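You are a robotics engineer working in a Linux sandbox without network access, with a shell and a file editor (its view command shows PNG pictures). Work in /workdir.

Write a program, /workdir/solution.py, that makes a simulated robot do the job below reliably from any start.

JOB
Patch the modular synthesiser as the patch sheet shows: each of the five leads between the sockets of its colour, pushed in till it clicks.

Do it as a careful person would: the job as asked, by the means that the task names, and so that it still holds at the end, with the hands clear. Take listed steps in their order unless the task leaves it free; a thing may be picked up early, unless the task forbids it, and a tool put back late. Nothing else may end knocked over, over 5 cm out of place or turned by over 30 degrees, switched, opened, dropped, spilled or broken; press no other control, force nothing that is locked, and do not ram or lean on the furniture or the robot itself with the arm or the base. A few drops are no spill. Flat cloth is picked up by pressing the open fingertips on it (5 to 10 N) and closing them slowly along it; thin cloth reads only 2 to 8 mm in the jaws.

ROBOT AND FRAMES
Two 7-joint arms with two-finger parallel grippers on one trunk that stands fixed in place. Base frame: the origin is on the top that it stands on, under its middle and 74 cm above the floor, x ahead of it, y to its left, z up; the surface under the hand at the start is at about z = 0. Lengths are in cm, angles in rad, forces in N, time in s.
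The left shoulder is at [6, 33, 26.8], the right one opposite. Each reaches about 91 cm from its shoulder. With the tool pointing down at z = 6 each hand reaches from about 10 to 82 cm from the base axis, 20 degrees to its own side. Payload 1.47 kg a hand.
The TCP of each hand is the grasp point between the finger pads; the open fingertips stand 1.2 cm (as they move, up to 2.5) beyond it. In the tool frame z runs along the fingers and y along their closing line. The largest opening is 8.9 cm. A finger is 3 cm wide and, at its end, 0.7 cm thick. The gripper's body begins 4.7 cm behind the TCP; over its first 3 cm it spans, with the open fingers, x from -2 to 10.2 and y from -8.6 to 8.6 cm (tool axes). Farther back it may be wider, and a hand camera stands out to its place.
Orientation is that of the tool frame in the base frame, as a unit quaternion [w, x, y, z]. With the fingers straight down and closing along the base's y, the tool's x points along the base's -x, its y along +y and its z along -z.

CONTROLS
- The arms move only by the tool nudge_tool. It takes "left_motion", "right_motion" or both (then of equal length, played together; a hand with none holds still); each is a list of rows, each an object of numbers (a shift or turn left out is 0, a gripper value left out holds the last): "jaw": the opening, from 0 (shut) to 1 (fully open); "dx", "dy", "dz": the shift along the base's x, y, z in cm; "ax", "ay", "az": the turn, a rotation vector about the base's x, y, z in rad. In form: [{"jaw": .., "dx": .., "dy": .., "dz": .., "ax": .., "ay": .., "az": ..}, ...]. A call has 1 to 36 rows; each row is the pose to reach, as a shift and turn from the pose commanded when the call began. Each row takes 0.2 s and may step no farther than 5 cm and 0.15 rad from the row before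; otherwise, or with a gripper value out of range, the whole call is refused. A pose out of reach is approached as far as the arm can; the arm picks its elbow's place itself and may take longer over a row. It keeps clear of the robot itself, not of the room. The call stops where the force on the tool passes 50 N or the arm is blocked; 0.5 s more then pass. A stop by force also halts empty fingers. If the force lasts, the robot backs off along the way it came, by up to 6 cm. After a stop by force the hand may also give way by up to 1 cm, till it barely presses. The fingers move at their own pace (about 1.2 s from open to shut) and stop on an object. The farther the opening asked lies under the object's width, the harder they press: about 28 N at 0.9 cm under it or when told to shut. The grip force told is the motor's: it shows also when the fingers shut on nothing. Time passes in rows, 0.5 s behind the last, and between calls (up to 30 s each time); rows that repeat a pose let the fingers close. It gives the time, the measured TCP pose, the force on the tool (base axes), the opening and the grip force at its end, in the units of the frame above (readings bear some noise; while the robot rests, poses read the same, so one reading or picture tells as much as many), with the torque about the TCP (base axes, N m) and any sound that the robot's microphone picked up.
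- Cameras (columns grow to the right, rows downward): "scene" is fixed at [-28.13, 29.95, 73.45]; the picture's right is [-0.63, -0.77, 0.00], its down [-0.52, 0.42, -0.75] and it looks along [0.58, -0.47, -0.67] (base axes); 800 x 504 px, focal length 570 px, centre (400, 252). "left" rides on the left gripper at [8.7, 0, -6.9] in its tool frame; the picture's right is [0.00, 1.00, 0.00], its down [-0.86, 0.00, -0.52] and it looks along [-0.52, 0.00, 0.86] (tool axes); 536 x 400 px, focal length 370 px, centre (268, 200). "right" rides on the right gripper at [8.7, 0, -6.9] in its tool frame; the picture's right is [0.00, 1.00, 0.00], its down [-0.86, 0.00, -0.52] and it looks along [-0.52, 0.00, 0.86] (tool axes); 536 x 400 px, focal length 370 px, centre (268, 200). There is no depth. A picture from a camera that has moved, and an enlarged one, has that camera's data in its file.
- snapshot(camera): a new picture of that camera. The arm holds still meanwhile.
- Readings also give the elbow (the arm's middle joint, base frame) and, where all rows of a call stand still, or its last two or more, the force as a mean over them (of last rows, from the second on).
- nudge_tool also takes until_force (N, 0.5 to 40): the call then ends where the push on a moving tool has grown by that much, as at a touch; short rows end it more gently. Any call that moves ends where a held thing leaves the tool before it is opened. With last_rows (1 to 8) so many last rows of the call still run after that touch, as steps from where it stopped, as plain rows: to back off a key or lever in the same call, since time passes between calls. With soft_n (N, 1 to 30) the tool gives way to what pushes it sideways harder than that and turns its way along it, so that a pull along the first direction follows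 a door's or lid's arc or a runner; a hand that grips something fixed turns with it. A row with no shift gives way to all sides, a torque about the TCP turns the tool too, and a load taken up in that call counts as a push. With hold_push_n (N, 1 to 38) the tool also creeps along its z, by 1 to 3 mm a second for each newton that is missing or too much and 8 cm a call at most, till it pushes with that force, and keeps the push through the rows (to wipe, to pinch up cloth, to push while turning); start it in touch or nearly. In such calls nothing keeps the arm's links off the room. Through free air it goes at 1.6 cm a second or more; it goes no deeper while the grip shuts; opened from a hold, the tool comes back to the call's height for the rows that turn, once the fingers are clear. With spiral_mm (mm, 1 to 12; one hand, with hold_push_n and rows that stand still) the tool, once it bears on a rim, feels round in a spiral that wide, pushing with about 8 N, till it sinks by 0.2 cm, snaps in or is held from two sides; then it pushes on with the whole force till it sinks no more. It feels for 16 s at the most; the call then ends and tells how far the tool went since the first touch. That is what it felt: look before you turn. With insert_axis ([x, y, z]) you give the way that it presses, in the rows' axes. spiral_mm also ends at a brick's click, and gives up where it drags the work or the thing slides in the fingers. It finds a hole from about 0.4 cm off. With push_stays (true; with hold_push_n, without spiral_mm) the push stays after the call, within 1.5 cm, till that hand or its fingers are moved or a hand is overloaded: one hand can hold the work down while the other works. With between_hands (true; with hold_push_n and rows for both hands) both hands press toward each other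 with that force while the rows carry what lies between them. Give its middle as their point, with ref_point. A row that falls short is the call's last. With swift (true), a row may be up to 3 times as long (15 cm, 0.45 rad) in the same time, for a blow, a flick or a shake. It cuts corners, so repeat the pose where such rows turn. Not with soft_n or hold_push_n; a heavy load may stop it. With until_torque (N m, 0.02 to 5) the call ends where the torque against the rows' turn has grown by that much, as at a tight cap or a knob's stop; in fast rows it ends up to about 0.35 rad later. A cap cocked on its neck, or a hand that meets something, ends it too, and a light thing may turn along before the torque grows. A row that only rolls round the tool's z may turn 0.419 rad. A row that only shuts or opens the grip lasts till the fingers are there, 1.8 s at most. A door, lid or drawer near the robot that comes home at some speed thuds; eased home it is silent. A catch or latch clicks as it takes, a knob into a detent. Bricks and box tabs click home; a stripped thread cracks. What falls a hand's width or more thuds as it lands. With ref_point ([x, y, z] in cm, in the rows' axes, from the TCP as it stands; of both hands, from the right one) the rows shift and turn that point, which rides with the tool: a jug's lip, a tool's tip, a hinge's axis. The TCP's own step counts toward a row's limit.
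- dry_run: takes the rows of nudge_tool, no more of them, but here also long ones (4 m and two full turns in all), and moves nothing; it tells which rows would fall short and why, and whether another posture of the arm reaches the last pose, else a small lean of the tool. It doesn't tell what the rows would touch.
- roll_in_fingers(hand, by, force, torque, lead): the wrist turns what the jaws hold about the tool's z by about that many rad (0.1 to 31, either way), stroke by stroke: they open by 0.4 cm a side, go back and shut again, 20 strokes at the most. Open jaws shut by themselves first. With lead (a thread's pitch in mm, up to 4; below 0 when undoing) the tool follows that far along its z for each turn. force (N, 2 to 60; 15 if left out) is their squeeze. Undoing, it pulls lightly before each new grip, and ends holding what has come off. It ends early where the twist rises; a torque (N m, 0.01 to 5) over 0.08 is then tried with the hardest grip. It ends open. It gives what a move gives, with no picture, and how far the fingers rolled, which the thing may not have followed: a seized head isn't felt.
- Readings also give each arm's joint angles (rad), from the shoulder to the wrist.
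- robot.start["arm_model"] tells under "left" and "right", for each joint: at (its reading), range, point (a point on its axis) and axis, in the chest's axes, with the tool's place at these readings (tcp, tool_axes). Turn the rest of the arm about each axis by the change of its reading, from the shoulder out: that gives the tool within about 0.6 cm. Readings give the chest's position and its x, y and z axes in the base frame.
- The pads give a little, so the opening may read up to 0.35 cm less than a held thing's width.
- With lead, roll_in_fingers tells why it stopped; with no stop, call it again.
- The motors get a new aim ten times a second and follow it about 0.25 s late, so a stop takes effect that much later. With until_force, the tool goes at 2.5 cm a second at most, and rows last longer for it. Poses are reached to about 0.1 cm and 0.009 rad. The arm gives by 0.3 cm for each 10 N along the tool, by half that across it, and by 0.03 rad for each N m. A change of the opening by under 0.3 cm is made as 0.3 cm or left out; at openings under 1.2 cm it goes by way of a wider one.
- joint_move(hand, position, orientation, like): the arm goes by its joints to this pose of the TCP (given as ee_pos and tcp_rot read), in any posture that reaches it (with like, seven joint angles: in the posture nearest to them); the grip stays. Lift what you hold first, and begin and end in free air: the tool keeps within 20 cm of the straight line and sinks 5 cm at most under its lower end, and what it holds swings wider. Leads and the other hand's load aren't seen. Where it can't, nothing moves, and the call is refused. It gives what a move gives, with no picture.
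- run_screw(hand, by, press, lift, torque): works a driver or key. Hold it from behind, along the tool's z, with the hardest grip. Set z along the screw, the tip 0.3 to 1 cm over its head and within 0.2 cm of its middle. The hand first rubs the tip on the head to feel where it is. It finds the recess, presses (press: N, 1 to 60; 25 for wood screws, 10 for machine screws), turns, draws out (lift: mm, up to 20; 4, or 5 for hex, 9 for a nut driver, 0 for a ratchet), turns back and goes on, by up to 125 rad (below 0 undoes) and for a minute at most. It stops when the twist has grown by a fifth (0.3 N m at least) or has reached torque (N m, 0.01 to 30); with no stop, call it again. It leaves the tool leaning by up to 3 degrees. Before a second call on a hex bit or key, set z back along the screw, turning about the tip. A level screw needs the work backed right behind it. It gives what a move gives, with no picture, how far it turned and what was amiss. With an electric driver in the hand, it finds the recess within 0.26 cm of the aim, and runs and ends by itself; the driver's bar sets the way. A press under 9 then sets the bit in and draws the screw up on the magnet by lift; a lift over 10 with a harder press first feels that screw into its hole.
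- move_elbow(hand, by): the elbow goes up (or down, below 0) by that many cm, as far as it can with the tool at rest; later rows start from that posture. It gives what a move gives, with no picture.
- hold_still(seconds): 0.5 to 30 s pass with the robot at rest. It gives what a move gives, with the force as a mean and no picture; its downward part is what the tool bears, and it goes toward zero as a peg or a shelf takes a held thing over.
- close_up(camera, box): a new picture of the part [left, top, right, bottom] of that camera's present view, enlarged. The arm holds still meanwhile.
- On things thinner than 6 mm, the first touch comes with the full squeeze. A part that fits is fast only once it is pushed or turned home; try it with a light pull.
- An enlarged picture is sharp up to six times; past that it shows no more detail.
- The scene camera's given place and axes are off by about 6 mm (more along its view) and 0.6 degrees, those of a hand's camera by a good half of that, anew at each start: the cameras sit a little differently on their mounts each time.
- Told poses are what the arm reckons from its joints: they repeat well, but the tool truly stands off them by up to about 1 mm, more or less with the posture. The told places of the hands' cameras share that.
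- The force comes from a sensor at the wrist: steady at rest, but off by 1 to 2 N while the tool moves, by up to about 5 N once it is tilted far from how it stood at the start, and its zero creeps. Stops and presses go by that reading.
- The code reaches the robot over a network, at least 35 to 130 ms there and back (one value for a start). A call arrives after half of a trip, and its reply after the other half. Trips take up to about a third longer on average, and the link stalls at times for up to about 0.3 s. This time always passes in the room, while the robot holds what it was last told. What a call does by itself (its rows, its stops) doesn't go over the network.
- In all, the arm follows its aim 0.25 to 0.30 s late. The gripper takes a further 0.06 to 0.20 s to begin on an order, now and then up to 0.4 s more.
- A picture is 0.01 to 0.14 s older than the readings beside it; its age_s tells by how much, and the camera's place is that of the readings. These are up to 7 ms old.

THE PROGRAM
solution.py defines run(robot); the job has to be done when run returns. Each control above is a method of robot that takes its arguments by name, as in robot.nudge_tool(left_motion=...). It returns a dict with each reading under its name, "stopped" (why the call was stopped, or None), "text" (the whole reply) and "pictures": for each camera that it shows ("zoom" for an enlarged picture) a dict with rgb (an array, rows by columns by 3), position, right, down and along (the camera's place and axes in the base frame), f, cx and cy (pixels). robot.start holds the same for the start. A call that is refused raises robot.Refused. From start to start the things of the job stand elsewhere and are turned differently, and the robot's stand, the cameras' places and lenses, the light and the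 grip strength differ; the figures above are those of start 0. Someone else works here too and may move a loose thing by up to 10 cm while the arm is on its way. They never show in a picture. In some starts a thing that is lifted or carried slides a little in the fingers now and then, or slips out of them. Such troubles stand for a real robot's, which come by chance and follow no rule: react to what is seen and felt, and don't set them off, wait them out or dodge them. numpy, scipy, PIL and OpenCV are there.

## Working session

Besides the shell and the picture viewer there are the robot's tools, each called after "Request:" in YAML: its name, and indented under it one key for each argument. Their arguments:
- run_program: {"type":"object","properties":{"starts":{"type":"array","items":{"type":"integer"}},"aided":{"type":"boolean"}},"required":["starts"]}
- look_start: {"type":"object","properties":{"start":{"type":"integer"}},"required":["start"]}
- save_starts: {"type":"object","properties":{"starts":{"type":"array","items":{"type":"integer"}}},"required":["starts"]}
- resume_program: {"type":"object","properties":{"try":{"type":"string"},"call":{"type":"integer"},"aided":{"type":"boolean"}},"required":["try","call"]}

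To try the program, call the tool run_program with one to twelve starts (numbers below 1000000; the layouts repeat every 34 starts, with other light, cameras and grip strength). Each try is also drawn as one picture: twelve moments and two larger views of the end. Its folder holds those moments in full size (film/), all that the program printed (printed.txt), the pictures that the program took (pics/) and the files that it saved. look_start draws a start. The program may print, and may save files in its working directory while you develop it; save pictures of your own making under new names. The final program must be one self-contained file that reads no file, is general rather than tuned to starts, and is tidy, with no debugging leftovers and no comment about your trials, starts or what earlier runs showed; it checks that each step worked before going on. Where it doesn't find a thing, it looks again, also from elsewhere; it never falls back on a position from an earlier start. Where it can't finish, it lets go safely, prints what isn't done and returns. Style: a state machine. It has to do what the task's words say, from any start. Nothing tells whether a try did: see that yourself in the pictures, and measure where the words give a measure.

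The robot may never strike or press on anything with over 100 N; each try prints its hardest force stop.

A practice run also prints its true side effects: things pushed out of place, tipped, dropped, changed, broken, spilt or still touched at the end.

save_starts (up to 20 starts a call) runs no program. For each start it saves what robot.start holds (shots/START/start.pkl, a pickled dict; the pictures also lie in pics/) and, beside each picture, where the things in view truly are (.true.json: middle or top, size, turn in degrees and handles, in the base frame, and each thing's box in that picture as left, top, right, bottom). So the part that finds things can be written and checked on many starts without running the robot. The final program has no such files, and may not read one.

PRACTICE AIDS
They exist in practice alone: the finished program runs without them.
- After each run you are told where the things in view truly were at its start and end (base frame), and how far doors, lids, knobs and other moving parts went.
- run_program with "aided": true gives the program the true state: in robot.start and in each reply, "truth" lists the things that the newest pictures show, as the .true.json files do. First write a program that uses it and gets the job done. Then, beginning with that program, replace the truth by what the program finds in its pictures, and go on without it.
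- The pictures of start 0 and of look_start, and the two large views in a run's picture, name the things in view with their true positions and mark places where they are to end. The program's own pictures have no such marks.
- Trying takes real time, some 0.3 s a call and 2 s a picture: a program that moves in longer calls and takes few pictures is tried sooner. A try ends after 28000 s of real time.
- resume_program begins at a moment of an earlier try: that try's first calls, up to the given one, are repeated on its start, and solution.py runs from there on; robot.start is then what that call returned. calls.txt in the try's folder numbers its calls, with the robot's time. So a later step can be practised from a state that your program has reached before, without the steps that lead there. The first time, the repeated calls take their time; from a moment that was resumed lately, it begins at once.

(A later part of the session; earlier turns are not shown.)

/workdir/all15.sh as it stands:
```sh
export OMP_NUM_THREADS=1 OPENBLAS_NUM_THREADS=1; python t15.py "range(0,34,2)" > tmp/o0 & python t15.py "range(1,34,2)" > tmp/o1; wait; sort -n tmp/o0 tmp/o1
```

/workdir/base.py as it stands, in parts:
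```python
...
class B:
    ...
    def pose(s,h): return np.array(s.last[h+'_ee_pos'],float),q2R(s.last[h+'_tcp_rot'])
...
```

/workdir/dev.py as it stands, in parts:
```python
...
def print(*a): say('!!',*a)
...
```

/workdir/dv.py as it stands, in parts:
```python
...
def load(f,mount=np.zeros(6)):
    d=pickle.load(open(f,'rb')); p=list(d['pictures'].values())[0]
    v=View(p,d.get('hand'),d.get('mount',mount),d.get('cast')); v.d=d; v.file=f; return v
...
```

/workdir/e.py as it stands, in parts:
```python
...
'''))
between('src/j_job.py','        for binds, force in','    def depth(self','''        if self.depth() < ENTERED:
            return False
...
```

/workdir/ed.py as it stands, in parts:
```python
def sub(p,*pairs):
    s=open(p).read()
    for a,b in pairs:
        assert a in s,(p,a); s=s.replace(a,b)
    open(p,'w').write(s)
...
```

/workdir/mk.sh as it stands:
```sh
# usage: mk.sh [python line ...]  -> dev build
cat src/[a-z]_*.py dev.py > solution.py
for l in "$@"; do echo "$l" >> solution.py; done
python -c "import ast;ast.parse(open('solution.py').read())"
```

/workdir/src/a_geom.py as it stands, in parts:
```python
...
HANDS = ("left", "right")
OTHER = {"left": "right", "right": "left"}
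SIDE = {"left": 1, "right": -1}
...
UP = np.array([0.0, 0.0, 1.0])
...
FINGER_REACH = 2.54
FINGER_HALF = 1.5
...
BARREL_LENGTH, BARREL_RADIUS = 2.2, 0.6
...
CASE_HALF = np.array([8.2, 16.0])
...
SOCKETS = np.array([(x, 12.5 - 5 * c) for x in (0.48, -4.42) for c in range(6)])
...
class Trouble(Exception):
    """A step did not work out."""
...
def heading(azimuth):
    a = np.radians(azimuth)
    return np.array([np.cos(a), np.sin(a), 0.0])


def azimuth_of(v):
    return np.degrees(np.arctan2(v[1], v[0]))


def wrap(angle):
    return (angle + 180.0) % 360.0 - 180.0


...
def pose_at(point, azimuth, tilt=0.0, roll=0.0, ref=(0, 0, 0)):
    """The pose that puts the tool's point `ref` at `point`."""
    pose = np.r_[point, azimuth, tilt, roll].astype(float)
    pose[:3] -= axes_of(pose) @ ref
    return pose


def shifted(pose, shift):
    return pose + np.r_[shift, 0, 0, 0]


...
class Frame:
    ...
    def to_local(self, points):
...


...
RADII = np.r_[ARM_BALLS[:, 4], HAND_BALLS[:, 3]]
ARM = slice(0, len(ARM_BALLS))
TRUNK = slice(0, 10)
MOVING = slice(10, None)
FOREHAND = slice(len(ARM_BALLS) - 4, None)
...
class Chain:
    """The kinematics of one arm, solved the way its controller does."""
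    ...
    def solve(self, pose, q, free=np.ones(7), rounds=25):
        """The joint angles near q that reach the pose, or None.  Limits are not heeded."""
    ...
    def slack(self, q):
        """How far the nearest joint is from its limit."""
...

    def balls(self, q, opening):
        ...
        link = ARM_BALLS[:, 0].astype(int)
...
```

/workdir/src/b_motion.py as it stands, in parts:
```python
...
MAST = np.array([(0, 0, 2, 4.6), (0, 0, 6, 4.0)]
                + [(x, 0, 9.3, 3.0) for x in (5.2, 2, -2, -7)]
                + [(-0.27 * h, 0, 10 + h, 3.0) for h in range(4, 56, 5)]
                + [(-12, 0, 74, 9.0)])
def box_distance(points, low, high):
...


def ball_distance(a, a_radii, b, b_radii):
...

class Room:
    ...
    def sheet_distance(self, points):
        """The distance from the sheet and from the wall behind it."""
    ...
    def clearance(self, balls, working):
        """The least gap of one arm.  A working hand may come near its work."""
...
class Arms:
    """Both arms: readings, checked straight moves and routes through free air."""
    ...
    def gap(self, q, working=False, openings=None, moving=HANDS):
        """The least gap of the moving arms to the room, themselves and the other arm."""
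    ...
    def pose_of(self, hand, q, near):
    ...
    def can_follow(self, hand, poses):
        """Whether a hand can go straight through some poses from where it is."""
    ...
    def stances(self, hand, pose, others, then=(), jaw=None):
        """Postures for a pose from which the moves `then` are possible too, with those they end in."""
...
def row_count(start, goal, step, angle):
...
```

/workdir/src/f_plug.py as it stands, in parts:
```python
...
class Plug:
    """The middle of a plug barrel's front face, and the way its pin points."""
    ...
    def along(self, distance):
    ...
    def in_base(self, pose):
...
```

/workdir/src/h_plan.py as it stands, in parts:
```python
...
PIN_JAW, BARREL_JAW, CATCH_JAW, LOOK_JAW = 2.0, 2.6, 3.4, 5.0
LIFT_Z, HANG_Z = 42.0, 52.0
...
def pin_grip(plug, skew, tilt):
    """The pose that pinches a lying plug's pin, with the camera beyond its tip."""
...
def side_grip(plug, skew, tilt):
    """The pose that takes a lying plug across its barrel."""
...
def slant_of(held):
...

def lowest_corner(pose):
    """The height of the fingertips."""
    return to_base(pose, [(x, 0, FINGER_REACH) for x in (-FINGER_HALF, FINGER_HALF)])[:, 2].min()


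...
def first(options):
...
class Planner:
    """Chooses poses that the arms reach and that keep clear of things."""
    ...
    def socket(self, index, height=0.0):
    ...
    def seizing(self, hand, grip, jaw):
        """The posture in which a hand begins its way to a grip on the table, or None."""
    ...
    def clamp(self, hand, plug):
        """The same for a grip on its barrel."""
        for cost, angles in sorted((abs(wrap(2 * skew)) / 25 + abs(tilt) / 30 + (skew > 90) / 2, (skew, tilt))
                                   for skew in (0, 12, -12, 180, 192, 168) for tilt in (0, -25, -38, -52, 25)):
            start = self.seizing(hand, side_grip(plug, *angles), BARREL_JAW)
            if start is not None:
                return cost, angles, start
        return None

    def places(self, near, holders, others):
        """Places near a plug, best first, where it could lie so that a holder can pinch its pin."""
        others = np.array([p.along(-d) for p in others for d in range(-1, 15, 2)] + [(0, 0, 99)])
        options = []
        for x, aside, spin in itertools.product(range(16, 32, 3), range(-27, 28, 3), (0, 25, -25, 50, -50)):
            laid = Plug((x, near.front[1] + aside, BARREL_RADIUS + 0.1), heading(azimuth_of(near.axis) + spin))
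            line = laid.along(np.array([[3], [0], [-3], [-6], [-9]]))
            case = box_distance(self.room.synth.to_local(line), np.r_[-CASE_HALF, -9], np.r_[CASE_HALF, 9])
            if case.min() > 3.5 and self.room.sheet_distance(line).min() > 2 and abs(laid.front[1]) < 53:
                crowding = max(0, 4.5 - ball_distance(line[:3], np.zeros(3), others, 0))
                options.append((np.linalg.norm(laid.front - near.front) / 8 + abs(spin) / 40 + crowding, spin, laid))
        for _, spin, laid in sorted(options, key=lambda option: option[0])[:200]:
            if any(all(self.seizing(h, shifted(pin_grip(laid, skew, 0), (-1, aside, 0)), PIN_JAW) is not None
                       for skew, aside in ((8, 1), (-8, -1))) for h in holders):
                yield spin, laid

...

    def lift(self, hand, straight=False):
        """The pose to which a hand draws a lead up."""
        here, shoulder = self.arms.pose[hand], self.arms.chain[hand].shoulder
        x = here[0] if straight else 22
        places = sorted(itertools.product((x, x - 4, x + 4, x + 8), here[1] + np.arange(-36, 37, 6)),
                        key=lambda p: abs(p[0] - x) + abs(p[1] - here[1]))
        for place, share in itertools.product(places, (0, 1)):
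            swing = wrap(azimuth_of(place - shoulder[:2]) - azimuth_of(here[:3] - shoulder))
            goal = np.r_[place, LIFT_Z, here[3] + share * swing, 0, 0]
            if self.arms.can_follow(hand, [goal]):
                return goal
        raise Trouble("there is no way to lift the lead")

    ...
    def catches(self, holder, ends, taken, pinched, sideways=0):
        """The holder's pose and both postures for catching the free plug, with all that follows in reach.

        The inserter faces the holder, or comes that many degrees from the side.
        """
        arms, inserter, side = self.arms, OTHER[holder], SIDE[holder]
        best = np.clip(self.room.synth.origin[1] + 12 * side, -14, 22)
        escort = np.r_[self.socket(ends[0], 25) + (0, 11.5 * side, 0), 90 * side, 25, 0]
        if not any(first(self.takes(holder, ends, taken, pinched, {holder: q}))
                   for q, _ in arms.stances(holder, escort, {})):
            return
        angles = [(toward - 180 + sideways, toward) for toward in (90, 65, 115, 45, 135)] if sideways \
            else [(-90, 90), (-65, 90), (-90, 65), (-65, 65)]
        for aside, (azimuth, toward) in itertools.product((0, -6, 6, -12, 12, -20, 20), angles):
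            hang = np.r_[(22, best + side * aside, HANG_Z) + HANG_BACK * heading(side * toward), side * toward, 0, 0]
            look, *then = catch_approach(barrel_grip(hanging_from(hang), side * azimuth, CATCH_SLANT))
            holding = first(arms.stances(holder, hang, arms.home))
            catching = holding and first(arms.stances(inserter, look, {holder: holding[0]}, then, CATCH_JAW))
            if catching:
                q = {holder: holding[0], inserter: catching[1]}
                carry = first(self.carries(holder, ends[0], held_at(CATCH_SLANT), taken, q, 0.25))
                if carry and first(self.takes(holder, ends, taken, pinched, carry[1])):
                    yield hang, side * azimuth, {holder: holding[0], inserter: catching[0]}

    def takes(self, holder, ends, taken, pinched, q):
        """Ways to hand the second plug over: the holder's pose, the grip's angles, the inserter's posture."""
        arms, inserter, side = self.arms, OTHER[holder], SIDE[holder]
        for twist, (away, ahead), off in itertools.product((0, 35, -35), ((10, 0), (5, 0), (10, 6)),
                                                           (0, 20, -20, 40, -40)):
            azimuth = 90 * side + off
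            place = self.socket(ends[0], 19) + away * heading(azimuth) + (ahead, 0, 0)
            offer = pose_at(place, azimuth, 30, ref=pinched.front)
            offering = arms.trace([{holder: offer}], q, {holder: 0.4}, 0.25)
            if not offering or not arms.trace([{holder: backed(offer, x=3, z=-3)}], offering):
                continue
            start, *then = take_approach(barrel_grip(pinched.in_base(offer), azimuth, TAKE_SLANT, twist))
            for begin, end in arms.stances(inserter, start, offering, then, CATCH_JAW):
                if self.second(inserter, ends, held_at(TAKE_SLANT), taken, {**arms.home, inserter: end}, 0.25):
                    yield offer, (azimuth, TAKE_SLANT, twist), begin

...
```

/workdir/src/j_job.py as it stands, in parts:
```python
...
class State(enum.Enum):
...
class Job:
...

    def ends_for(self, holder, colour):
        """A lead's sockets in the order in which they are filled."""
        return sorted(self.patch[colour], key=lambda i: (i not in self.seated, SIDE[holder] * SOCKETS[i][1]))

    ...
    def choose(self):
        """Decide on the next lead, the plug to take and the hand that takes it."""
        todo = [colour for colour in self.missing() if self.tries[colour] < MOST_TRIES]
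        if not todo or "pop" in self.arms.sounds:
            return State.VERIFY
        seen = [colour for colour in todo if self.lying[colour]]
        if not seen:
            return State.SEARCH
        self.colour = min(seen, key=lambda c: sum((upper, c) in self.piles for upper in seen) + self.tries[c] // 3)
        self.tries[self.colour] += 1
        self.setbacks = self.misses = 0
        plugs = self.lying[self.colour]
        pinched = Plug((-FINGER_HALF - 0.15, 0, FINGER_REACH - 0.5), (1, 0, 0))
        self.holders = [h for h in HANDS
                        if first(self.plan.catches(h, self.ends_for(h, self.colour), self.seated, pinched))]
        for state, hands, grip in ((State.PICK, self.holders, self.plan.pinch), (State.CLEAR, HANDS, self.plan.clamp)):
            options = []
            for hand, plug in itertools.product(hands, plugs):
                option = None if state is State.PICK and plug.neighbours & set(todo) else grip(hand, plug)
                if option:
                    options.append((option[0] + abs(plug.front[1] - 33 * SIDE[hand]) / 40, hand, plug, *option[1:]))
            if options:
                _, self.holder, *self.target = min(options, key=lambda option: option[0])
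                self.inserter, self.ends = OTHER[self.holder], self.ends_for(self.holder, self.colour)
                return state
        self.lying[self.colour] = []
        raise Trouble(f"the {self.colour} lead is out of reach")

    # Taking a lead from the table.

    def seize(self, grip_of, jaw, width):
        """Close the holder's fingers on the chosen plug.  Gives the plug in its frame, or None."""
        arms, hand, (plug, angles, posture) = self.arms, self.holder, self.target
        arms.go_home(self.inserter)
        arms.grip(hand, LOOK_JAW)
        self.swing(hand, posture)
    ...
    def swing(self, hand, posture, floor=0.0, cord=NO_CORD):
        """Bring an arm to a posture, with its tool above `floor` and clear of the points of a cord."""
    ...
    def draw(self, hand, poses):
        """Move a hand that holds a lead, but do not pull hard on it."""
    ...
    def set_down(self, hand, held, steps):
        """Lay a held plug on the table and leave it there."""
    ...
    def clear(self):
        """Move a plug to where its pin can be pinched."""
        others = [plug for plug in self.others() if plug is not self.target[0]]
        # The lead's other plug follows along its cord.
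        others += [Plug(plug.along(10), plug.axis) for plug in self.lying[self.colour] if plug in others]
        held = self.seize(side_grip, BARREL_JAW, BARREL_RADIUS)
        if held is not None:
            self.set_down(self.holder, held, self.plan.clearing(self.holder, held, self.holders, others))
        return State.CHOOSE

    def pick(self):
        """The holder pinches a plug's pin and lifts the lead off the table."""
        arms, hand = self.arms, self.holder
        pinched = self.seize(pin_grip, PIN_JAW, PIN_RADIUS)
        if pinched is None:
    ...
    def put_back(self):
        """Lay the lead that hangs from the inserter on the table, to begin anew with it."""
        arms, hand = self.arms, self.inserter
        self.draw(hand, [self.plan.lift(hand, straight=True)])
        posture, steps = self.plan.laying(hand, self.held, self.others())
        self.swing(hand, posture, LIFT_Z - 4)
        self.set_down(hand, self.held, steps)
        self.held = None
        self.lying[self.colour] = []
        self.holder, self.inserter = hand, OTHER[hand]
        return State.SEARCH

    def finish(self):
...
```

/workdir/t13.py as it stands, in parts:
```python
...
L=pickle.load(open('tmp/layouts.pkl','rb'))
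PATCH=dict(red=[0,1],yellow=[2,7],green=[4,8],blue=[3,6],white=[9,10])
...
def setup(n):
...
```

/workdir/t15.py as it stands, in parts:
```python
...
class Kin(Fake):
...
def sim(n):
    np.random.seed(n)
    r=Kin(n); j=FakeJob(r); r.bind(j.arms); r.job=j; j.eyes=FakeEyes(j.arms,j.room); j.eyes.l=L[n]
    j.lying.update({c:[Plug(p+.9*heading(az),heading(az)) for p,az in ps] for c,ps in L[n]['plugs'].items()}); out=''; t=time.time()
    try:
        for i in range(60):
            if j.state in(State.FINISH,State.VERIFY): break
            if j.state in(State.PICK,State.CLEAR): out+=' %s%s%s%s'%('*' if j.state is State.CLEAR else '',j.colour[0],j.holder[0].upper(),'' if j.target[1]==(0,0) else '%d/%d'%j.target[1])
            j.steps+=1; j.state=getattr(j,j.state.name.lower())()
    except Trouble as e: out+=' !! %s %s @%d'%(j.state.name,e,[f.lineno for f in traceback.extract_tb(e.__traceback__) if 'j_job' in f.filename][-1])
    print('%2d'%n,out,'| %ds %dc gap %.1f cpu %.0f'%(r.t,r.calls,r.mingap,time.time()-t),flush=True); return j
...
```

```bash
cd /workdir; cat > t42.py <<'E'
import t15
from t15 import *
def detail(A,h,q,working=True):
    b=A.chain[h].balls(q[h],A.width[h]); o=A.chain[OTHER[h]].balls(q[OTHER[h]],A.width[OTHER[h]])
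    p,r=b[MOVING],RADII[MOVING]
    return dict(mast=ball_distance(p,r,MAST[:,:3],MAST[:,3]),sheet=(A.room.sheet_distance(p)-r).min(),room=A.room.clearance(b,working),own=ball_distance(b[FOREHAND],RADII[FOREHAND],b[TRUNK],RADII[TRUNK])-1.2,other=ball_distance(b[FOREHAND],RADII[FOREHAND],o[TRUNK],RADII[TRUNK])-5.6,slack=A.chain[h].slack(q[h]))
_c=Planner.clearing
def cl(s,hand,held,holders,others):
    try: return _c(s,hand,held,holders,others)
    except Trouble:
        A=s.arms; here=A.pose[hand]; p=held.in_base(here); print(hand,holders,here,p.front,p.axis,{k:round(v,2) for k,v in detail(A,hand,A.q).items()})
        n=0
        for spin,laid in s.places(p,holders,others):
            down = pose_at(laid.front, here[3] + spin, *here[4:], ref=held.front)
            st=[shifted(here,3*UP),shifted(down,3*UP),down,shifted(down,12*UP)]
            n+=1
            if n<5: print('  ',spin,laid.front,[A.can_follow(hand,st[:k]) for k in (1,2,3,4)])
        print('  n',n); raise
Planner.clearing=cl
if __name__=='__main__':
    for n in eval(sys.argv[1]): sim(n)
E
export OMP_NUM_THREADS=1 OPENBLAS_NUM_THREADS=1; python t42.py "[3,4,16,7]" > tmp/o0 & python t42.py "[19,25,24,30]" > tmp/o1; wait; cat tmp/o0 tmp/o1 | cut -c1-260
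```

```text
right ['left', 'right'] [   9.82  -19.93    3.09 -157.    -25.     -0.  ] [  9.07 -20.25   0.6 ] [-0.92 -0.39 -0.  ] {'mast': np.float64(12.05), 'sheet': np.float64(15.95), 'room': np.float64(3.66), 'own': np.float64(2.53), 'other': np.float64(31.92), 'slack':
   0 [ 31.   -26.25   0.7 ] [True, False, False, False]
   -25 [ 28.   -23.25   0.7 ] [True, False, False, False]
   -25 [ 31.   -23.25   0.7 ] [True, False, False, False]
   -25 [ 31.   -26.25   0.7 ] [True, False, False, False]
  n 43
 3  *rR0/-25 !! CLEAR there is no place to lay the plug down @232 | 43s 24c gap 1.4 cpu 8
left ['left', 'right'] [  12.86   22.04    3.08 -196.    -38.      0.  ] [11.43 22.45  0.6 ] [-0.96  0.28  0.  ] {'mast': np.float64(15.48), 'sheet': np.float64(10.72), 'room': np.float64(1.73), 'own': np.float64(2.72), 'other': np.float64(30.18), 'slack': np.
   0 [28.   43.45  0.7 ] [True, False, False, False]
   0 [25.   46.45  0.7 ] [True, False, False, False]
   0 [31.   25.45  0.7 ] [True, False, False, False]
   0 [31.   40.45  0.7 ] [True, False, False, False]
  n 53
 4  rR *wL0/-25 wL *yL0/-38 !! CLEAR there is no place to lay the plug down @232 | 288s 153c gap -0.9 cpu 10
left ['left', 'right'] [  10.68   19.49    3.07 -181.    -38.      0.  ] [ 9.2  19.52  0.6 ] [-1.    0.02  0.  ] {'mast': np.float64(13.17), 'sheet': np.float64(12.82), 'room': np.float64(1.76), 'own': np.float64(4.44), 'other': np.float64(30.22), 'slack': np.
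   0 [31.   34.52  0.7 ] [True, False, False, False]
   0 [31.   37.52  0.7 ] [True, False, False, False]
   0 [31.   40.52  0.7 ] [True, False, False, False]
   0 [28.   43.52  0.7 ] [True, False, False, False]
  n 44
16  rR16/-8 *wL0/-25 wL *yL0/-38 !! CLEAR there is no place to lay the plug down @232 | 284s 150c gap -0.9 cpu 11
right ['left'] [   9.87  -55.3     2.69 -149.     -0.      0.  ] [  8.93 -55.86   0.6 ] [-0.86 -0.52  0.  ] {'mast': np.float64(21.51), 'sheet': np.float64(27.51), 'room': np.float64(5.09), 'own': np.float64(3.12), 'other': np.float64(58.24), 'slack': np.float
  n 0
 7  rR *wL0/-25 wL yL *gR !! CLEAR there is no place to lay the plug down @232 | 403s 209c gap -0.9 cpu 8
left ['right'] [  19.52   35.12    3.09 -194.    -25.     -0.  ] [18.73 35.32  0.6 ] [-0.97  0.24 -0.  ] {'mast': np.float64(13.23), 'sheet': np.float64(9.31), 'room': np.float64(3.29), 'own': np.float64(0.75), 'other': np.float64(40.12), 'slack': np.float64(0
   50 [31.   32.32  0.7 ] [True, False, False, False]
  n 1
19  rR wL *yL0/-25 !! CLEAR there is no place to lay the plug down @232 | 267s 137c gap -0.9 cpu 10
right ['left', 'right'] [   8.25  -20.21    3.07 -161.    -38.     -0.  ] [  6.85 -20.69   0.6 ] [-0.95 -0.33  0.  ] {'mast': np.float64(12.02), 'sheet': np.float64(15.88), 'room': np.float64(2.17), 'own': np.float64(3.54), 'other': np.float64(31.87), 'slack':
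   0 [ 31.   -26.69   0.7 ] [True, False, False, False]
   0 [ 31.   -29.69   0.7 ] [True, False, False, False]
   -25 [ 28.   -23.69   0.7 ] [True, False, False, False]
   0 [ 31.   -32.69   0.7 ] [True, False, False, False]
  n 36
25  *rR0/-25 rR wL yL *gR0/-38 !! CLEAR there is no place to lay the plug down @232 | 389s 204c gap -0.9 cpu 11
right ['left'] [   9.7   -48.83    3.09 -146.     25.      0.  ] [  8.55 -49.6    0.6 ] [-0.83 -0.56  0.  ] {'mast': np.float64(20.12), 'sheet': np.float64(25.7), 'room': np.float64(3.6), 'own': np.float64(2.36), 'other': np.float64(56.54), 'slack': np.float64
  n 0
24  rR *wL0/-38 wL *yR yL *gR0/25 !! CLEAR there is no place to lay the plug down @232 | 422s 224c gap -0.9 cpu 9
30  *rR0/-25 rR wL yL gR !! CHOOSE the blue lead is out of reach @155 | 495s 256c gap -0.9 cpu 5
```

```bash
cd /workdir; cat > t42.py <<'E'
import t15
from t15 import *
def detail(A,h,q,working=True):
    b=A.chain[h].balls(q[h],A.width[h]); o=A.chain[OTHER[h]].balls(q[OTHER[h]],A.width[OTHER[h]])
    p,r=b[MOVING],RADII[MOVING]; sd=A.room.sheet_distance(p)-r
    return {k:round(float(v),2) for k,v in dict(sheet=sd.min(),ball=sd.argmin()+10,room=A.room.clearance(b,working),own=ball_distance(b[FOREHAND],RADII[FOREHAND],b[TRUNK],RADII[TRUNK])-1.2,other=ball_distance(b[FOREHAND],RADII[FOREHAND],o[TRUNK],RADII[TRUNK])-5.6,slack=A.chain[h].slack(q[h])).items()}
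def why(A,h,poses):
    q=dict(A.q)
    for g in poses:
        s=A.pose_of(h,q[h],g[3]); n=row_count(s,g,4,10)
        for i in range(1,n+1):
            q[h]=A.chain[h].solve(s+(g-s)*i/n,q[h])
            if q[h] is None: return 'noik'
            if A.chain[h].slack(q[h])<.03 or A.gap(q,True,None,[h])<.1: return (s+(g-s)*i/n).round(0),detail(A,h,q)
_c=Planner.clearing
def cl(s,hand,held,holders,others):
    try: return _c(s,hand,held,holders,others)
    except Trouble:
        A=s.arms; here=A.pose[hand]; p=held.in_base(here); print(hand,holders,here,p.front,p.axis,s.room.sheet.origin)
        n=0
        for spin,laid in s.places(p,holders,others):
            down = pose_at(laid.front, here[3] + spin, *here[4:], ref=held.front)
            st=[shifted(here,3*UP),shifted(down,3*UP),down,shifted(down,12*UP)]
            n+=1
            if n%8==1: print('  ',spin,laid.front,*why(A,hand,st))
        print('  n',n); raise
Planner.clearing=cl
if __name__=='__main__':
    for n in eval(sys.argv[1]): sim(n)
E
export OMP_NUM_THREADS=1 OPENBLAS_NUM_THREADS=1; python t42.py "[3,4]" > tmp/o0 & python t42.py "[19,25]" > tmp/o1; wait; cat tmp/o0 tmp/o1 | cut -c1-260; python - <<'E'
import json,glob
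for n in (3,4,8,19):
    for t in json.load(open(f'/workdir/shots/{n}/pics/000_scene.true.json')):
        if any(k in t['name'] for k in('wall','sheet')): print(n,t)
E
```

```text
right ['left', 'right'] [   9.82  -19.93    3.09 -157.    -25.     -0.  ] [  9.07 -20.25   0.6 ] [-0.92 -0.39 -0.  ] [33.9  2.2  0. ]
   0 [ 31.   -26.25   0.7 ] [  24.  -24.    6. -157.  -25.   -0.] {'sheet': 2.78, 'ball': 18.0, 'room': 2.78, 'own': 6.82, 'other': 39.33, 'slack': -0.03}
   0 [ 25.   -47.25   0.7 ] [  12.  -23.    6. -157.  -25.   -0.] {'sheet': 14.86, 'ball': 18.0, 'room': 7.89, 'own': -0.79, 'other': 34.38, 'slack': 0.04}
   0 [ 31.   -29.25   0.7 ] [  21.  -24.    6. -157.  -25.   -0.] {'sheet': 6.34, 'ball': 18.0, 'room': 6.34, 'own': 3.43, 'other': 38.11, 'slack': 0.01}
   -25 [ 28.   -47.25   0.7 ] [  12.  -23.    6. -160.  -25.   -0.] {'sheet': 14.57, 'ball': 18.0, 'room': 7.6, 'own': -0.23, 'other': 34.48, 'slack': 0.04}
   -50 [ 28.   -47.25   0.7 ] [  12.  -23.    6. -163.  -25.   -0.] {'sheet': 14.45, 'ball': 18.0, 'room': 7.63, 'own': -0.06, 'other': 34.84, 'slack': 0.04}
   -50 [ 31.   -32.25   0.7 ] [  29.  -31.    6. -200.  -25.   -0.] {'sheet': -0.67, 'ball': 18.0, 'room': -0.67, 'own': 9.57, 'other': 49.21, 'slack': 0.17}
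  n 43
 3  *rR0/-25 !! CLEAR there is no place to lay the plug down @232 | 43s 24c gap 1.4 cpu 8
left ['left', 'right'] [  12.86   22.04    3.08 -196.    -38.      0.  ] [11.43 22.45  0.6 ] [-0.96  0.28  0.  ] [37.2 -1.   0. ]
   0 [28.   43.45  0.7 ] [  15.   25.    6. -196.  -38.    0.] {'sheet': 9.28, 'ball': 18.0, 'room': 5.24, 'own': 1.18, 'other': 33.34, 'slack': 0.03}
   0 [31.   46.45  0.7 ] [  15.   25.    6. -196.  -38.    0.] {'sheet': 9.21, 'ball': 18.0, 'room': 5.24, 'own': 1.24, 'other': 33.36, 'slack': 0.03}
   0 [31.   49.45  0.7 ] [  17.   28.    6. -196.  -38.    0.] {'sheet': 7.98, 'ball': 18.0, 'room': 7.65, 'own': 0.99, 'other': 36.38, 'slack': -0.03}
   25 [31.   22.45  0.7 ] [  29.   23.    6. -176.  -38.    0.] {'sheet': -2.11, 'ball': 18.0, 'room': -2.11, 'own': 13.9, 'other': 39.98, 'slack': 0.08}
   -50 [25.   46.45  0.7 ] [  15.   25.    6. -203.  -38.    0.] {'sheet': 10.37, 'ball': 18.0, 'room': 5.4, 'own': 0.45, 'other': 32.01, 'slack': -0.01}
   50 [25.   49.45  0.7 ] [  16.   29.    6. -183.  -38.    0.] {'sheet': 10.04, 'ball': 18.0, 'room': 7.65, 'own': -0.22, 'other': 39.47, 'slack': 0.03}
   50 [31.   49.45  0.7 ] [  17.   28.    6. -185.  -38.    0.] {'sheet': 8.85, 'ball': 18.0, 'room': 7.65, 'own': 0.97, 'other': 38.82, 'slack': 0.02}
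  n 53
 4  rR *wL0/-25 wL *yL0/-38 !! CLEAR there is no place to lay the plug down @232 | 288s 153c gap -0.9 cpu 10
left ['right'] [  19.52   35.12    3.09 -194.    -25.     -0.  ] [18.73 35.32  0.6 ] [-0.97  0.24 -0.  ] [38.2  7.8  0. ]
   50 [31.   32.32  0.7 ] [  28.   34.    6. -161.  -25.   -0.] {'sheet': 4.86, 'ball': 18.0, 'room': 4.86, 'own': 7.48, 'other': 46.69, 'slack': -0.01}
  n 1
19  rR wL *yL0/-25 !! CLEAR there is no place to lay the plug down @232 | 267s 137c gap -0.9 cpu 11
right ['left', 'right'] [   8.25  -20.21    3.07 -161.    -38.     -0.  ] [  6.85 -20.69   0.6 ] [-0.95 -0.33  0.  ] [38.3 -0.1  0. ]
   0 [ 31.   -26.69   0.7 ] [  19.  -23.    6. -161.  -38.   -0.] {'sheet': 6.63, 'ball': 18.0, 'room': 1.98, 'own': 5.11, 'other': 37.1, 'slack': 0.03}
   25 [ 31.   -29.69   0.7 ] [  15.  -23.    6. -154.  -38.   -0.] {'sheet': 10.77, 'ball': 18.0, 'room': 1.69, 'own': 2.72, 'other': 34.47, 'slack': 0.03}
   25 [ 31.   -35.69   0.7 ] [  15.  -24.    6. -154.  -38.   -0.] {'sheet': 10.74, 'ball': 18.0, 'room': 2.88, 'own': 1.38, 'other': 35.78, 'slack': 0.0}
   -25 [ 31.   -38.69   0.7 ] [  20.  -30.    6. -174.  -38.   -0.] {'sheet': 6.33, 'ball': 18.0, 'room': 6.33, 'own': 3.5, 'other': 45.68, 'slack': -0.02}
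   25 [ 31.   -41.69   0.7 ] [  14.  -25.    6. -155.  -38.   -0.] {'sheet': 11.44, 'ball': 18.0, 'room': 3.62, 'own': 0.1, 'other': 36.39, 'slack': 0.01}
  n 36
25  *rR0/-25 rR wL yL *gR0/-38 !! CLEAR there is no place to lay the plug down @232 | 389s 204c gap -0.9 cpu 11Traceback (most recent call last):
  File "<stdin>", line 4, in <module>
  File "<stdin>", line 4, in <genexpr>
TypeError: string indices must be integers, not 'str'
```

```bash
cd /workdir; cat > t43.py <<'E'
from t13 import *
from collections import Counter
pinched = Plug((-FINGER_HALF - 0.15, 0, FINGER_REACH - 0.5), (1, 0, 0))
C=Counter()
def parts(A,q,openings,moving):
    op={**A.width,**(openings or {})}; B={h:A.chain[h].balls(q[h],op[h]) for h in q}; g={}
    for h,b in B.items():
        if h in moving:
            g[h[0]+'sheet']=(A.room.sheet_distance(b[MOVING])-RADII[MOVING]).min()-1e-6; g[h[0]+'room']=A.room.clearance(b,True)
            g[h[0]+'own']=ball_distance(b[FOREHAND],RADII[FOREHAND],b[TRUNK],RADII[TRUNK])-1.2
    if len(B)==2:
        l,r=B['left'],B['right']; k=slice(0,-8)
        g['hands']=min(ball_distance(l[k],RADII[k],r,RADII),ball_distance(l,RADII,r[k],RADII[k])); g['arms']=ball_distance(l[ARM],RADII[ARM],r[ARM],RADII[ARM])-1.5
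        g['lTr']=ball_distance(l[FOREHAND],RADII[FOREHAND],r[TRUNK],RADII[TRUNK])-5.6; g['rTl']=ball_distance(r[FOREHAND],RADII[FOREHAND],l[TRUNK],RADII[TRUNK])-5.6
    return g
_g=Arms.gap
def gap(A,q,working=False,openings=None,moving=HANDS):
    v=_g(A,q,working,openings,moving); f=sys._getframe(1)
    if v<(1 if f.f_code.co_name=='stances' else .25):
        g=parts(A,q,openings,moving)
        while 'h_plan' not in f.f_code.co_filename: f=f.f_back
        C[f.f_code.co_name,f.f_lineno,min(g,key=g.get)]+=1
    return v
Arms.gap=gap
_s=Chain.slack
def slack(s,q):
    v=_s(s,q); f=sys._getframe(1)
    if v<(.1 if f.f_code.co_name=='posture' else .03):
        while f and 'h_plan' not in f.f_code.co_filename: f=f.f_back
        if f: C[f.f_code.co_name,f.f_lineno,'J%d'%(np.minimum(q-s.low,s.high-q).argmin()+1)]+=1
    return v
Chain.slack=slack
for n,c,h in eval(sys.argv[1]):
    a,room,P,plugs=setup(n); a.q=dict(a.home); taken={}; C.clear()
    for d in('red','white','yellow','green','blue'):
        if d==c: break
        taken.update({i:d for i in PATCH[d]})
    ends=sorted(PATCH[c],key=lambda i:SIDE[h]*SOCKETS[i][1])
    print(n,c,h,bool(first(P.catches(h,ends,taken,pinched))),C.most_common(7))
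E
export OMP_NUM_THREADS=1 OPENBLAS_NUM_THREADS=1; python t43.py "[(n,'green','right') for n in (0,7,17,20,24,26,33)]+[(3,'blue','left'),(19,'blue','left'),(19,'yellow','left')]" | cut -c1-330; grep -n "def catches" -A48 src/h_plan.py | grep -n "arms\.\|self\.second\|carries" | cut -c1-120
```

```text
0 green right False [(('<genexpr>', 236, 'rown'), 1)]
7 green right False [(('<genexpr>', 236, 'rown'), 1)]
17 green right False [(('<genexpr>', 236, 'rown'), 1)]
20 green right False [(('<genexpr>', 236, 'rown'), 1)]
24 green right False [(('<genexpr>', 236, 'rown'), 1)]
26 green right False [(('<genexpr>', 236, 'rown'), 1)]
33 green right False [(('<genexpr>', 236, 'rown'), 1)]
3 blue left False [(('second', 271, 'rTl'), 424), (('second', 271, 'J1'), 101), (('second', 271, 'rroom'), 60), (('takes', 260, 'lown'), 6), (('takes', 260, 'J7'), 6), (('takes', 260, 'lsheet'), 3), (('takes', 259, 'lsheet'), 3)]
19 blue left False [(('second', 271, 'rTl'), 630), (('second', 271, 'J1'), 147), (('second', 271, 'rroom'), 32), (('takes', 259, 'lown'), 9), (('takes', 260, 'lown'), 3), (('takes', 259, 'lsheet'), 3)]
19 yellow left False [(('second', 271, 'rTl'), 589), (('second', 271, 'J1'), 102), (('takes', 259, 'lown'), 9), (('second', 271, 'rroom'), 9), (('takes', 260, 'lown'), 3), (('takes', 260, 'lsheet'), 3), (('takes', 259, 'lsheet'), 3)]
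10:236-                   for q, _ in arms.stances(holder, escort, {})):
17:243-            holding = first(arms.stances(holder, hang, arms.home))
18:244-            catching = holding and first(arms.stances(inserter, look, {holder: holding[0]}, then, CATCH_JAW))
21:247-                carry = first(self.carries(holder, ends[0], held_at(CATCH_SLANT), taken, q, 0.25))
33:259-            offering = arms.trace([{holder: offer}], q, {holder: 0.4}, 0.25)
34:260-            if not offering or not arms.trace([{holder: backed(offer, x=3, z=-3)}], offering):
37:263-            for begin, end in arms.stances(inserter, start, offering, then, CATCH_JAW):
38:264-                if self.second(inserter, ends, held_at(TAKE_SLANT), taken, {**arms.home, inserter: end}, 0.25):
45:271-            if self.arms.trace([{inserter: pose} for pose in poses], q, {inserter: BARREL_JAW}, margin):
```

```bash
cd /workdir; cat ed.py; cat > e_1.py <<'E'
from ed import *
f='src/h_plan.py'
sub(f,'''def lowest_corner(pose):''','''def level(held, laid):
    """The pose that lays a held plug on the table as `laid`, as nearly as the hand can lean."""
    slant, azimuth = slant_of(held), azimuth_of(laid.axis)
    tilt = slant - np.copysign(90, slant)
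    steep = max(0, abs(tilt) - 52)
    return pose_at(laid.front + steep / 40 * UP, azimuth + 180 * (slant < 0), tilt - np.copysign(steep, tilt),
                   ref=held.front)


def lowest_corner(pose):''')
s=open(f).read()
a=s.index('    def places('); b=s.index('    def lift(')
s=s[:a]+'''    def places(self, near, holders, others, spin, trail):
        """Places near a plug, best first, where it could lie so that a holder can pinch its pin.

        It is turned by `spin` at most, and `trail` of its cord needs room behind it.
        """
        others = np.array([p.along(-d) for p in others for d in range(-1, 15, 2)] + [(0, 0, 99)])
        bases = np.array([(6, 33, 0), (6, -33, 0), (0, 0, 0)])
        options = []
        for x, aside, turned in itertools.product(range(16, 32, 3), range(-27, 28, 3), range(-spin, spin + 1, 25)):
            laid = Plug((x, near.front[1] + aside, BARREL_RADIUS + 0.1), heading(azimuth_of(near.axis) + turned))
            line = laid.along(np.arange(3, -trail - 1, -3)[:, None])
            case = box_distance(self.room.synth.to_local(line), np.r_[-CASE_HALF, -9], np.r_[CASE_HALF, 9])
            if case.min() > 3.5 and self.room.sheet_distance(line).min() > 2 and np.abs(line[:, 1]).max() < 56 \\
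                    and ball_distance(line, np.zeros(len(line)), bases, 9) > 0:
                crowding = max(0, 4.5 - ball_distance(line[:3], np.zeros(3), others, 0))
                options.append((np.linalg.norm(laid.front - near.front) / 8 + abs(turned) / 40 + crowding, laid))
        for _, laid in sorted(options, key=lambda option: option[0])[:400]:
            if any(all(self.seizing(h, shifted(pin_grip(laid, skew, 0), (-1, aside, 0)), PIN_JAW) is not None
                       for skew, aside in ((8, 1), (-8, -1))) for h in holders):
                yield laid

    def clearing(self, hand, held, holders, others):
        """Steps that move a plug, just taken from the table, to such a place.  Gives None if there is none."""
        here = self.arms.pose[hand]
        for laid in self.places(held.in_base(here), holders, others, 50, 9):
            down = level(held, laid)
            down[3] = here[3] + wrap(down[3] - here[3])
            for height in (3.0, 8.0):
                steps = [shifted(here, height * UP), shifted(down, height * UP), down]
                if self.arms.can_follow(hand, steps + [shifted(down, 12 * UP)]):
                    return steps
        return None

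    def laying(self, hand, held, holders, others):
        """The posture from which a lead that hangs from a hand is laid out on the table, and the steps."""
        side = SIDE[hand if hand in holders else OTHER[hand]]
        near = Plug((22, self.room.synth.origin[1] + 26 * side, 0), (0, -side, 0))
        for laid in self.places(near, holders, others, 175, 21):
            down = level(held, laid)
            steps = [shifted(down, 20 * UP - 9 * laid.axis), shifted(down, 3 * UP), down]
            above = np.r_[steps[0][:2], LIFT_Z, down[3], 0, 0]
            for start, _ in self.arms.stances(hand, above, self.arms.home, steps + [shifted(down, 12 * UP)]):
                return start, steps
        raise Trouble("there is no place to lay the lead down")

'''+s[b:]
s=s.replace('''        escort = np.r_[self.socket(ends[0], 25) + (0, 11.5 * side, 0), 90 * side, 25, 0]
        if not any(first(self.takes(holder, ends, taken, pinched, {holder: q}))
                   for q, _ in arms.stances(holder, escort, {})):
            return
''','''        escorts = (np.r_[self.socket(ends[0], 25) + 11.5 * heading(toward), toward, 25, 0]
                   for toward in side * np.array([90, 70, 50]))
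        posture = first(q for escort in escorts for q, _ in arms.stances(holder, escort, {}))
        if posture is None or not first(self.takes(holder, ends, taken, pinched, {holder: posture})):
            return
''')
s=s.replace('''    def takes(self''','''    def holders(self, ends_for, taken):
        """The hands that could hold a lead while the other one plugs it in."""
        pinched = Plug((-FINGER_HALF - 0.15, 0, FINGER_REACH - 0.5), (1, 0, 0))
        return [hand for hand in HANDS if first(self.catches(hand, ends_for(hand), taken, pinched))]

    def takes(self''')
open(f,'w').write(s)
f='src/j_job.py'
sub(f,'''        pinched = Plug((-FINGER_HALF - 0.15, 0, FINGER_REACH - 0.5), (1, 0, 0))
        self.holders = [h for h in HANDS
                        if first(self.plan.catches(h, self.ends_for(h, self.colour), self.seated, pinched))]
''','''        self.holders = self.plan.holders(self.ends_for, self.seated)
''')
sub(f,'''    def ends_for(self, holder, colour):
        """A lead's sockets in the order in which they are filled."""
        return sorted(self.patch[colour],''','''    def ends_for(self, holder):
        """The sockets of the lead in work, in the order in which they are filled."""
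        return sorted(self.patch[self.colour],''')
s=open(f).read(); s=s.replace('self.ends_for(self.holder, self.colour)','self.ends_for(self.holder)'); open(f,'w').write(s)
sub(f,'''        if held is not None:
            self.set_down(self.holder, held, self.plan.clearing(self.holder, held, self.holders, others))
        return State.CHOOSE
''','''        if held is not None:
            steps = self.plan.clearing(self.holder, held, self.holders, others)
            if steps is None:
                self.held, self.holder, self.inserter = held, self.inserter, self.holder
                return State.PUT_BACK
            self.set_down(self.holder, held, steps)
        return State.CHOOSE
''')
sub(f,'''        self.draw(hand, [self.plan.lift(hand, straight=True)])
        posture, steps = self.plan.laying(hand, self.held, self.others())
        self.swing(hand, posture, LIFT_Z - 4)
        self.set_down(hand, self.held, steps)
        self.held = None
        self.lying[self.colour] = []
        self.holder, self.inserter = hand, OTHER[hand]
        return State.SEARCH
''','''        self.lying[self.colour] = []
        holders = self.plan.holders(self.ends_for, self.seated) or HANDS
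        posture, steps = self.plan.laying(hand, self.held, holders, self.others())
        self.draw(hand, [shifted(arms.pose[hand], 5 * UP)])
        self.draw(hand, [self.plan.lift(hand)])
        self.swing(hand, posture, LIFT_Z - 4)
        self.set_down(hand, self.held, steps)
        self.held = None
        return State.CHOOSE
''')
f='src/h_plan.py'
sub(f,'def lift(self, hand, straight=False):','def lift(self, hand):')
sub(f,'''        x = here[0] if straight else 22
        places = sorted(itertools.product((x, x - 4, x + 4, x + 8), here[1] + np.arange(-36, 37, 6)),
                        key=lambda p: abs(p[0] - x) + abs(p[1] - here[1]))
''','''        places = sorted(itertools.product((22, 18, 26, 30), here[1] + np.arange(-36, 37, 6)),
                        key=lambda p: abs(p[0] - 22) + abs(p[1] - here[1]))
''')
s=open('t15.py').read()
s=s.replace("            j.steps+=1;","            if j.state is State.PUT_BACK: out+='^'\n            j.steps+=1;")
open('t15.py','w').write(s)
E
python e_1.py; time timeout 570 bash all15.sh 2>&1 | cut -c1-200
```

```text
def sub(p,*pairs):
    s=open(p).read()
    for a,b in pairs:
        assert a in s,(p,a); s=s.replace(a,b)
    open(p,'w').write(s)
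def between(p,a,b,new):
    s=open(p).read(); i=s.index(a); j=s.index(b,i) if b else len(s); open(p,'w').write(s[:i]+new+s[j:])
 0  rR wL yR9/0 *gR0/-25 gR bL | 607s 315c gap -2.4 cpu 9
 1  *rR0/-25 rR wL yL gR *bL0/-25 bL | 617s 322c gap -0.9 cpu 6
 2  rR *wL0/-25 wL *yL0/-25 yR gR0/-8 *bL0/-25 bL | 674s 352c gap -0.9 cpu 9
 3  *rR0/-25 !! CLEAR there is no place to lay the plug down @232 | 43s 24c gap 1.4 cpu 5
 4  rR *wL0/-25 wL *yL0/-38 !! CLEAR there is no place to lay the plug down @232 | 288s 153c gap -0.9 cpu 7
 5  *rR0/-25 rR *wL0/-25 wL yL *gR0/-38 gR bL | 643s 335c gap -0.9 cpu 8
 6  rR wL yL *gR0/-25 gR bR | 604s 317c gap -0.9 cpu 8
 7  rR *wL0/-25 wL yL *gR !! CLEAR there is no place to lay the plug down @232 | 403s 209c gap -0.9 cpu 8
 8  *rR180/25 rR wL yL *gR0/-25 gR bL0/-8 | 629s 332c gap -0.9 cpu 8
 9  rR wL yL *bL0/-25 bL | 492s 254c gap -0.9 cpu 5
10  *rR180/25 rR wL yR *gR0/-25 gR bR | 628s 331c gap -0.9 cpu 10
11  rR wL yL *gR0/-38 gR *bL0/-25 bL | 619s 322c gap -0.9 cpu 6
12  rR wL yL *gR0/-38 gR *bL0/-25 bL | 631s 331c gap -0.9 cpu 14
13  *rR0/-25 rR *wL0/-25 wL yR *gR0/-25 gR *bL0/25 bL | 676s 357c gap -0.9 cpu 13
14  *rR rR *wL0/-25 wL gR bL | 509s 263c gap -0.9 cpu 12
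15  *rR0/-25 rR *wL0/-25 wL yL *gR0/-25 gR *bL0/-25 bL9/0 | 669s 348c gap -0.9 cpu 10
16  rR16/-8 *wL0/-25 wL *yL0/-38 !! CLEAR there is no place to lay the plug down @232 | 284s 150c gap -0.9 cpu 8
17  rR *wL0/-25 wL yL *gR0/-25 gR *bL0/-25 bL | 650s 335c gap -0.9 cpu 12
18  rR0/-8 wL yL gR0/-8 *bL0/-38 bL | 599s 311c gap -0.9 cpu 7
19  rR wL *yL0/-25 !! CLEAR there is no place to lay the plug down @232 | 267s 137c gap -0.9 cpu 9
20  wL yL gR *bL bL | 504s 261c gap -1.6 cpu 5
21  rR wL yL gR *bL0/-38 bL | 599s 310c gap -0.9 cpu 6
22  rR *wL0/-38 wL yL *gR0/-25 gR bR | 634s 328c gap -0.9 cpu 7
23  *rR0/-38 rR wL yL *gR0/-38 gR *bL0/-25 bL | 646s 336c gap -0.9 cpu 9
24  rR *wL0/-38 wL *yR yL *gR0/25 !! CLEAR there is no place to lay the plug down @232 | 422s 224c gap -0.9 cpu 9
25  *rR0/-25 rR wL yL *gR0/-38 !! CLEAR there is no place to lay the plug down @232 | 389s 204c gap -0.9 cpu 8
26  rR *wL0/-38 wL yL *gR0/-25 gR bL | 613s 323c gap -0.9 cpu 13
27  rR wL yL *gR0/-38 gR *bL0/-25 bL | 624s 328c gap -0.9 cpu 8
28  rR *wL0/-25 wL yL *gR0/-25 gR bL | 625s 323c gap -0.9 cpu 12
29  *rR0/-25 rR *wL0/-38 wL *yL0/-25 yL gR0/-8 bL0/-8 | 639s 336c gap -0.9 cpu 11
30  *rR0/-25 rR wL yL gR !! CHOOSE the blue lead is out of reach @155 | 495s 256c gap -0.9 cpu 6
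31  *rR0/-25 rR wL0/-8 yL gR *bL0/-38 bL | 613s 320c gap -0.9 cpu 9
32  *rR0/-38 rR wL0/-8 yL gR *bL0/-38 bL | 618s 322c gap -0.9 cpu 11
33  rR wL0/-8 yL bL | 474s 245c gap -0.9 cpu 7Traceback (most recent call last):
  File "/workdir/e_1.py", line 3, in <module>
    sub(f,'''def lowest_corner(pose):''','''def level(held, laid):
    ~~~^^^^^^^^^^^^^^^^^^^^^^^^^^^^^^^^^^^^^^^^^^^^^^^^^^^^^^^^^^^
        """The pose that lays a held plug on the table as `laid`, as nearly as the hand can lean."""
        ^^^^^^^^^^^^^^^^^^^^^^^^^^^^^^^^^^^^^^^^^^^^^^^^^^^^^^^^^^^^^^^^^^^^^^^^^^^^^^^^^^^^^^^^^^^^
    ...<6 lines>...
    
    
    def lowest_corner(pose):''')
    ^^^^^^^^^^^^^^^^^^^^^^^^^^^^
  File "/workdir/ed.py", line 3, in sub
    for a,b in pairs:
        ^^^
ValueError: too many values to unpack (expected 2)

real	2m35.122s
user	4m55.240s
sys	0m0.125s
```

```bash
cd /workdir; cat > ed.py <<'E'
def sub(p,*pairs):
    if isinstance(pairs[0],str): pairs=[pairs]
    s=open(p).read()
    for a,b in pairs:
        assert a in s,(p,a); s=s.replace(a,b)
    open(p,'w').write(s)
def between(p,a,b,new):
    s=open(p).read(); i=s.index(a); j=s.index(b,i) if b else len(s); open(p,'w').write(s[:i]+new+s[j:])
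E
cp -r src src_bak1; python e_1.py && time timeout 570 bash all15.sh 2>&1 | cut -c1-200 | grep -E '!!|\^|rror'
```

```text
 3  *rR0/-25^ rR yL0/-8 *gR0/-25 gR *bL bR | 563s 292c gap -0.9 cpu 23
 7  rR *wL0/-25 wL yL *gR^ gL bL | 669s 344c gap -0.9 cpu 12
19  rR wL *yL0/-25^ yR *gR0/-38 gR *bL bR | 697s 354c gap -0.9 cpu 32
24  rR *wL0/-38 wL *yR yR *gR0/25^ gL bL | 674s 354c gap -2.2 cpu 15
25  *rR0/-25 rR wL yL *gR0/-38^ gR bL-9/-8 | 631s 324c gap -0.9 cpu 11
30  *rR0/-25 rR wL yL gR !! CHOOSE the blue lead is out of reach @153 | 495s 256c gap -0.9 cpu 5
real	3m4.605s
user	5m49.055s
sys	0m0.158s
```

```bash
cd /workdir; cat > t44.py <<'E'
import sys; a=sys.argv[1]; sys.argv[1]='[]'
from t43 import *
import t15
from t15 import *
Arms.gap=_g; Chain.slack=_s
_n=Kin.nudge_tool; seen=set()
def nt(s,left_motion=None,right_motion=None,**k):
    r=_n(s,left_motion,right_motion,**k); M=[h for h,m in(('left',left_motion),('right',right_motion)) if m]
    if s.a.gap(s.q,True,s.w,M)<-.3:
        g=parts(s.a,s.q,s.w,M); k=min(g,key=g.get); f=sys._getframe(1)
        while 'j_job' not in f.f_code.co_filename: f=f.f_back
        key=(s.job.state.name,f.f_lineno,k,round(float(g[k]),1))
        if key not in seen: seen.add(key); print(s.job.colour,key)
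    return r
Kin.nudge_tool=nt
for n in eval(a): j=sim(n)
print([(p.front,p.axis) for p in j.lying['blue']],[(p,az) for p,az in L[n]['plugs']['blue']])
E
export OMP_NUM_THREADS=1 OPENBLAS_NUM_THREADS=1; python t44.py "[0,24,30]" | cut -c1-200
```

```text
Traceback (most recent call last):
  File "/workdir/t44.py", line 5, in <module>
    Arms.gap=_g; Chain.slack=_s
             ^^
NameError: name '_g' is not defined
```

```bash
cd /workdir; sed -i 's/^Arms.gap=_g; Chain.slack=_s/import t43; Arms.gap=t43._g; Chain.slack=t43._s/' t44.py; export OMP_NUM_THREADS=1 OPENBLAS_NUM_THREADS=1; python t44.py "[0,24,30]" | cut -c1-200
```

```text
red ('INSERT_SECOND', 412, 'lroom', -0.9)
red ('INSERT_SECOND', 407, 'lroom', -0.9)
white ('INSERT_SECOND', 412, 'rroom', -0.9)
white ('INSERT_SECOND', 407, 'rroom', -0.9)
 0  rR wL yR9/0 *gR0/-25 gR bL | 607s 315c gap -2.4 cpu 9
24  rR *wL0/-38 wL *yR yR *gR0/25^ gL bL | 674s 354c gap -2.2 cpu 14
30  *rR0/-25 rR wL yL gR !! CHOOSE the blue lead is out of reach @153 | 495s 256c gap -0.9 cpu 5
[] [(array([15.4, 37.2,  0.6]), 193.0), (array([16.3, 33.1,  0.6]), 193.0)]
```

```bash
cd /workdir; cat > t45.py <<'E'
import sys; sys.argv[1:]=['[]']
from t43 import *
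a,room,P,plugs=setup(30); a.q=dict(a.home)
for p in plugs['blue']:
    print(p.front)
    for skew in (0,12,-12,24,-24,180):
        for tilt in (-25,-38,-45,-52,-60) if skew<90 else (25,38,45):
            C.clear(); r=P.seizing('left',side_grip(p,skew,tilt),BARREL_JAW)
            if r is not None or skew in(0,180): print(skew,tilt,r is not None,[(k[2],v) for k,v in C.most_common()])
E
python t45.py
```

```text
[14.52 37.    0.6 ]
0 -25 False [('lown', 4), ('J7', 2)]
0 -38 False [('lown', 4), ('J7', 2)]
0 -45 False [('J7', 4), ('lown', 2)]
0 -52 False [('J7', 6)]
0 -60 False [('J7', 6)]
180 25 False [('lown', 5), ('J4', 1)]
180 38 True [('lown', 3)]
180 45 False [('lown', 3), ('lroom', 3)]
[15.42 32.9   0.6 ]
0 -25 False [('lown', 4), ('J7', 2)]
0 -38 False [('lown', 4), ('J7', 2)]
0 -45 False [('J7', 4), ('lown', 2)]
0 -52 False [('J7', 5), ('lown', 1)]
0 -60 False [('J7', 6)]
180 25 False [('lown', 5), ('J4', 1)]
180 38 True [('lown', 3)]
180 45 False [('lown', 3), ('lroom', 3)]
```

```bash
cd /workdir; sed -i 's/for tilt in (0, -25, -38, -52, 25)):/for tilt in (0, -25, -38, -52, 25, 37)):/' src/h_plan.py; export OMP_NUM_THREADS=1; python t15.py "[30]"; bash mk.sh "LIMIT=3000" "MAXTROUBLE=5"; cat tr.sh seg.sh sc.py
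```

```text
30  *rR0/-25 rR wL yL gR *bL180/37 bL | 626s 326c gap -0.9 cpu 7
# usage: tr.sh runprefix -> troubles per run
for d in runs/$1*; do echo "== $(basename $d): $(grep '^END' $d/log.txt | sed 's/{.*}//' | cut -c1-24) $(grep -c . $d/log.txt)"; awk '/^[A-Z]/{n=$2; c=$5" "$6} /^!!/{sub(/^!! /,""); print "  "n" "substr(c,1,12)" "substr($0,1,80)}' $d/log.txt; done
# usage: seg.sh run from to : log lines for states whose call number lies in from..to
awk -v a=$2 -v b=$3 '/^[A-Z]/{n=substr($2,2)+0} n>=a && n<=b' runs/$1/log.txt | grep -v "^CHOOSE" | sed "s/stopped in row [0-9]* (\w* hand): //; s/the force on the tool changed by as much as[^[]*/TOUCH /; s/it sank and bears again[^[]*/SANK /; s/the force on the tool passed its limit/LIMIT/; s/\[\] \[(//; s/ real=[0-9]*//" | cut -c1-${4:-130}
# usage: sc.py run:call ... -> montage of the scene pictures taken at (or just after) those calls, or views 'run:vN'
from dv import *
ims=[]
for a in sys.argv[1:]:
    r,n=a.split(':'); D=glob.glob('runs/%s_start%s'%tuple(r.split('s')))[0]
    if n[0]=='v':
        f=glob.glob(D+'/v%03d_*'%int(n[1:]))[0]; im=cv2.resize(bgr(load(f)),(536,400))
    else:
        fs=sorted(glob.glob(D+'/pics/*_scene.png')); f=min(fs,key=lambda f:abs(int(os.path.basename(f).split('_')[0])-int(n))); im=cv2.imread(f)[20:420,130:666]
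    im=(255*(im/255.)**.75).astype(np.uint8); im=cv2.resize(im,(480,358),interpolation=cv2.INTER_AREA); cv2.putText(im,r+' '+os.path.basename(f),(4,16),0,.5,(255,0,255)); ims.append(im)
ims+=[ims[0]*0]*(-len(ims)%3 if len(ims)>3 else 0)
cv2.imwrite('tmp/a.png',np.vstack([np.hstack(ims[i:i+3]) for i in range(0,len(ims),3)]))
```

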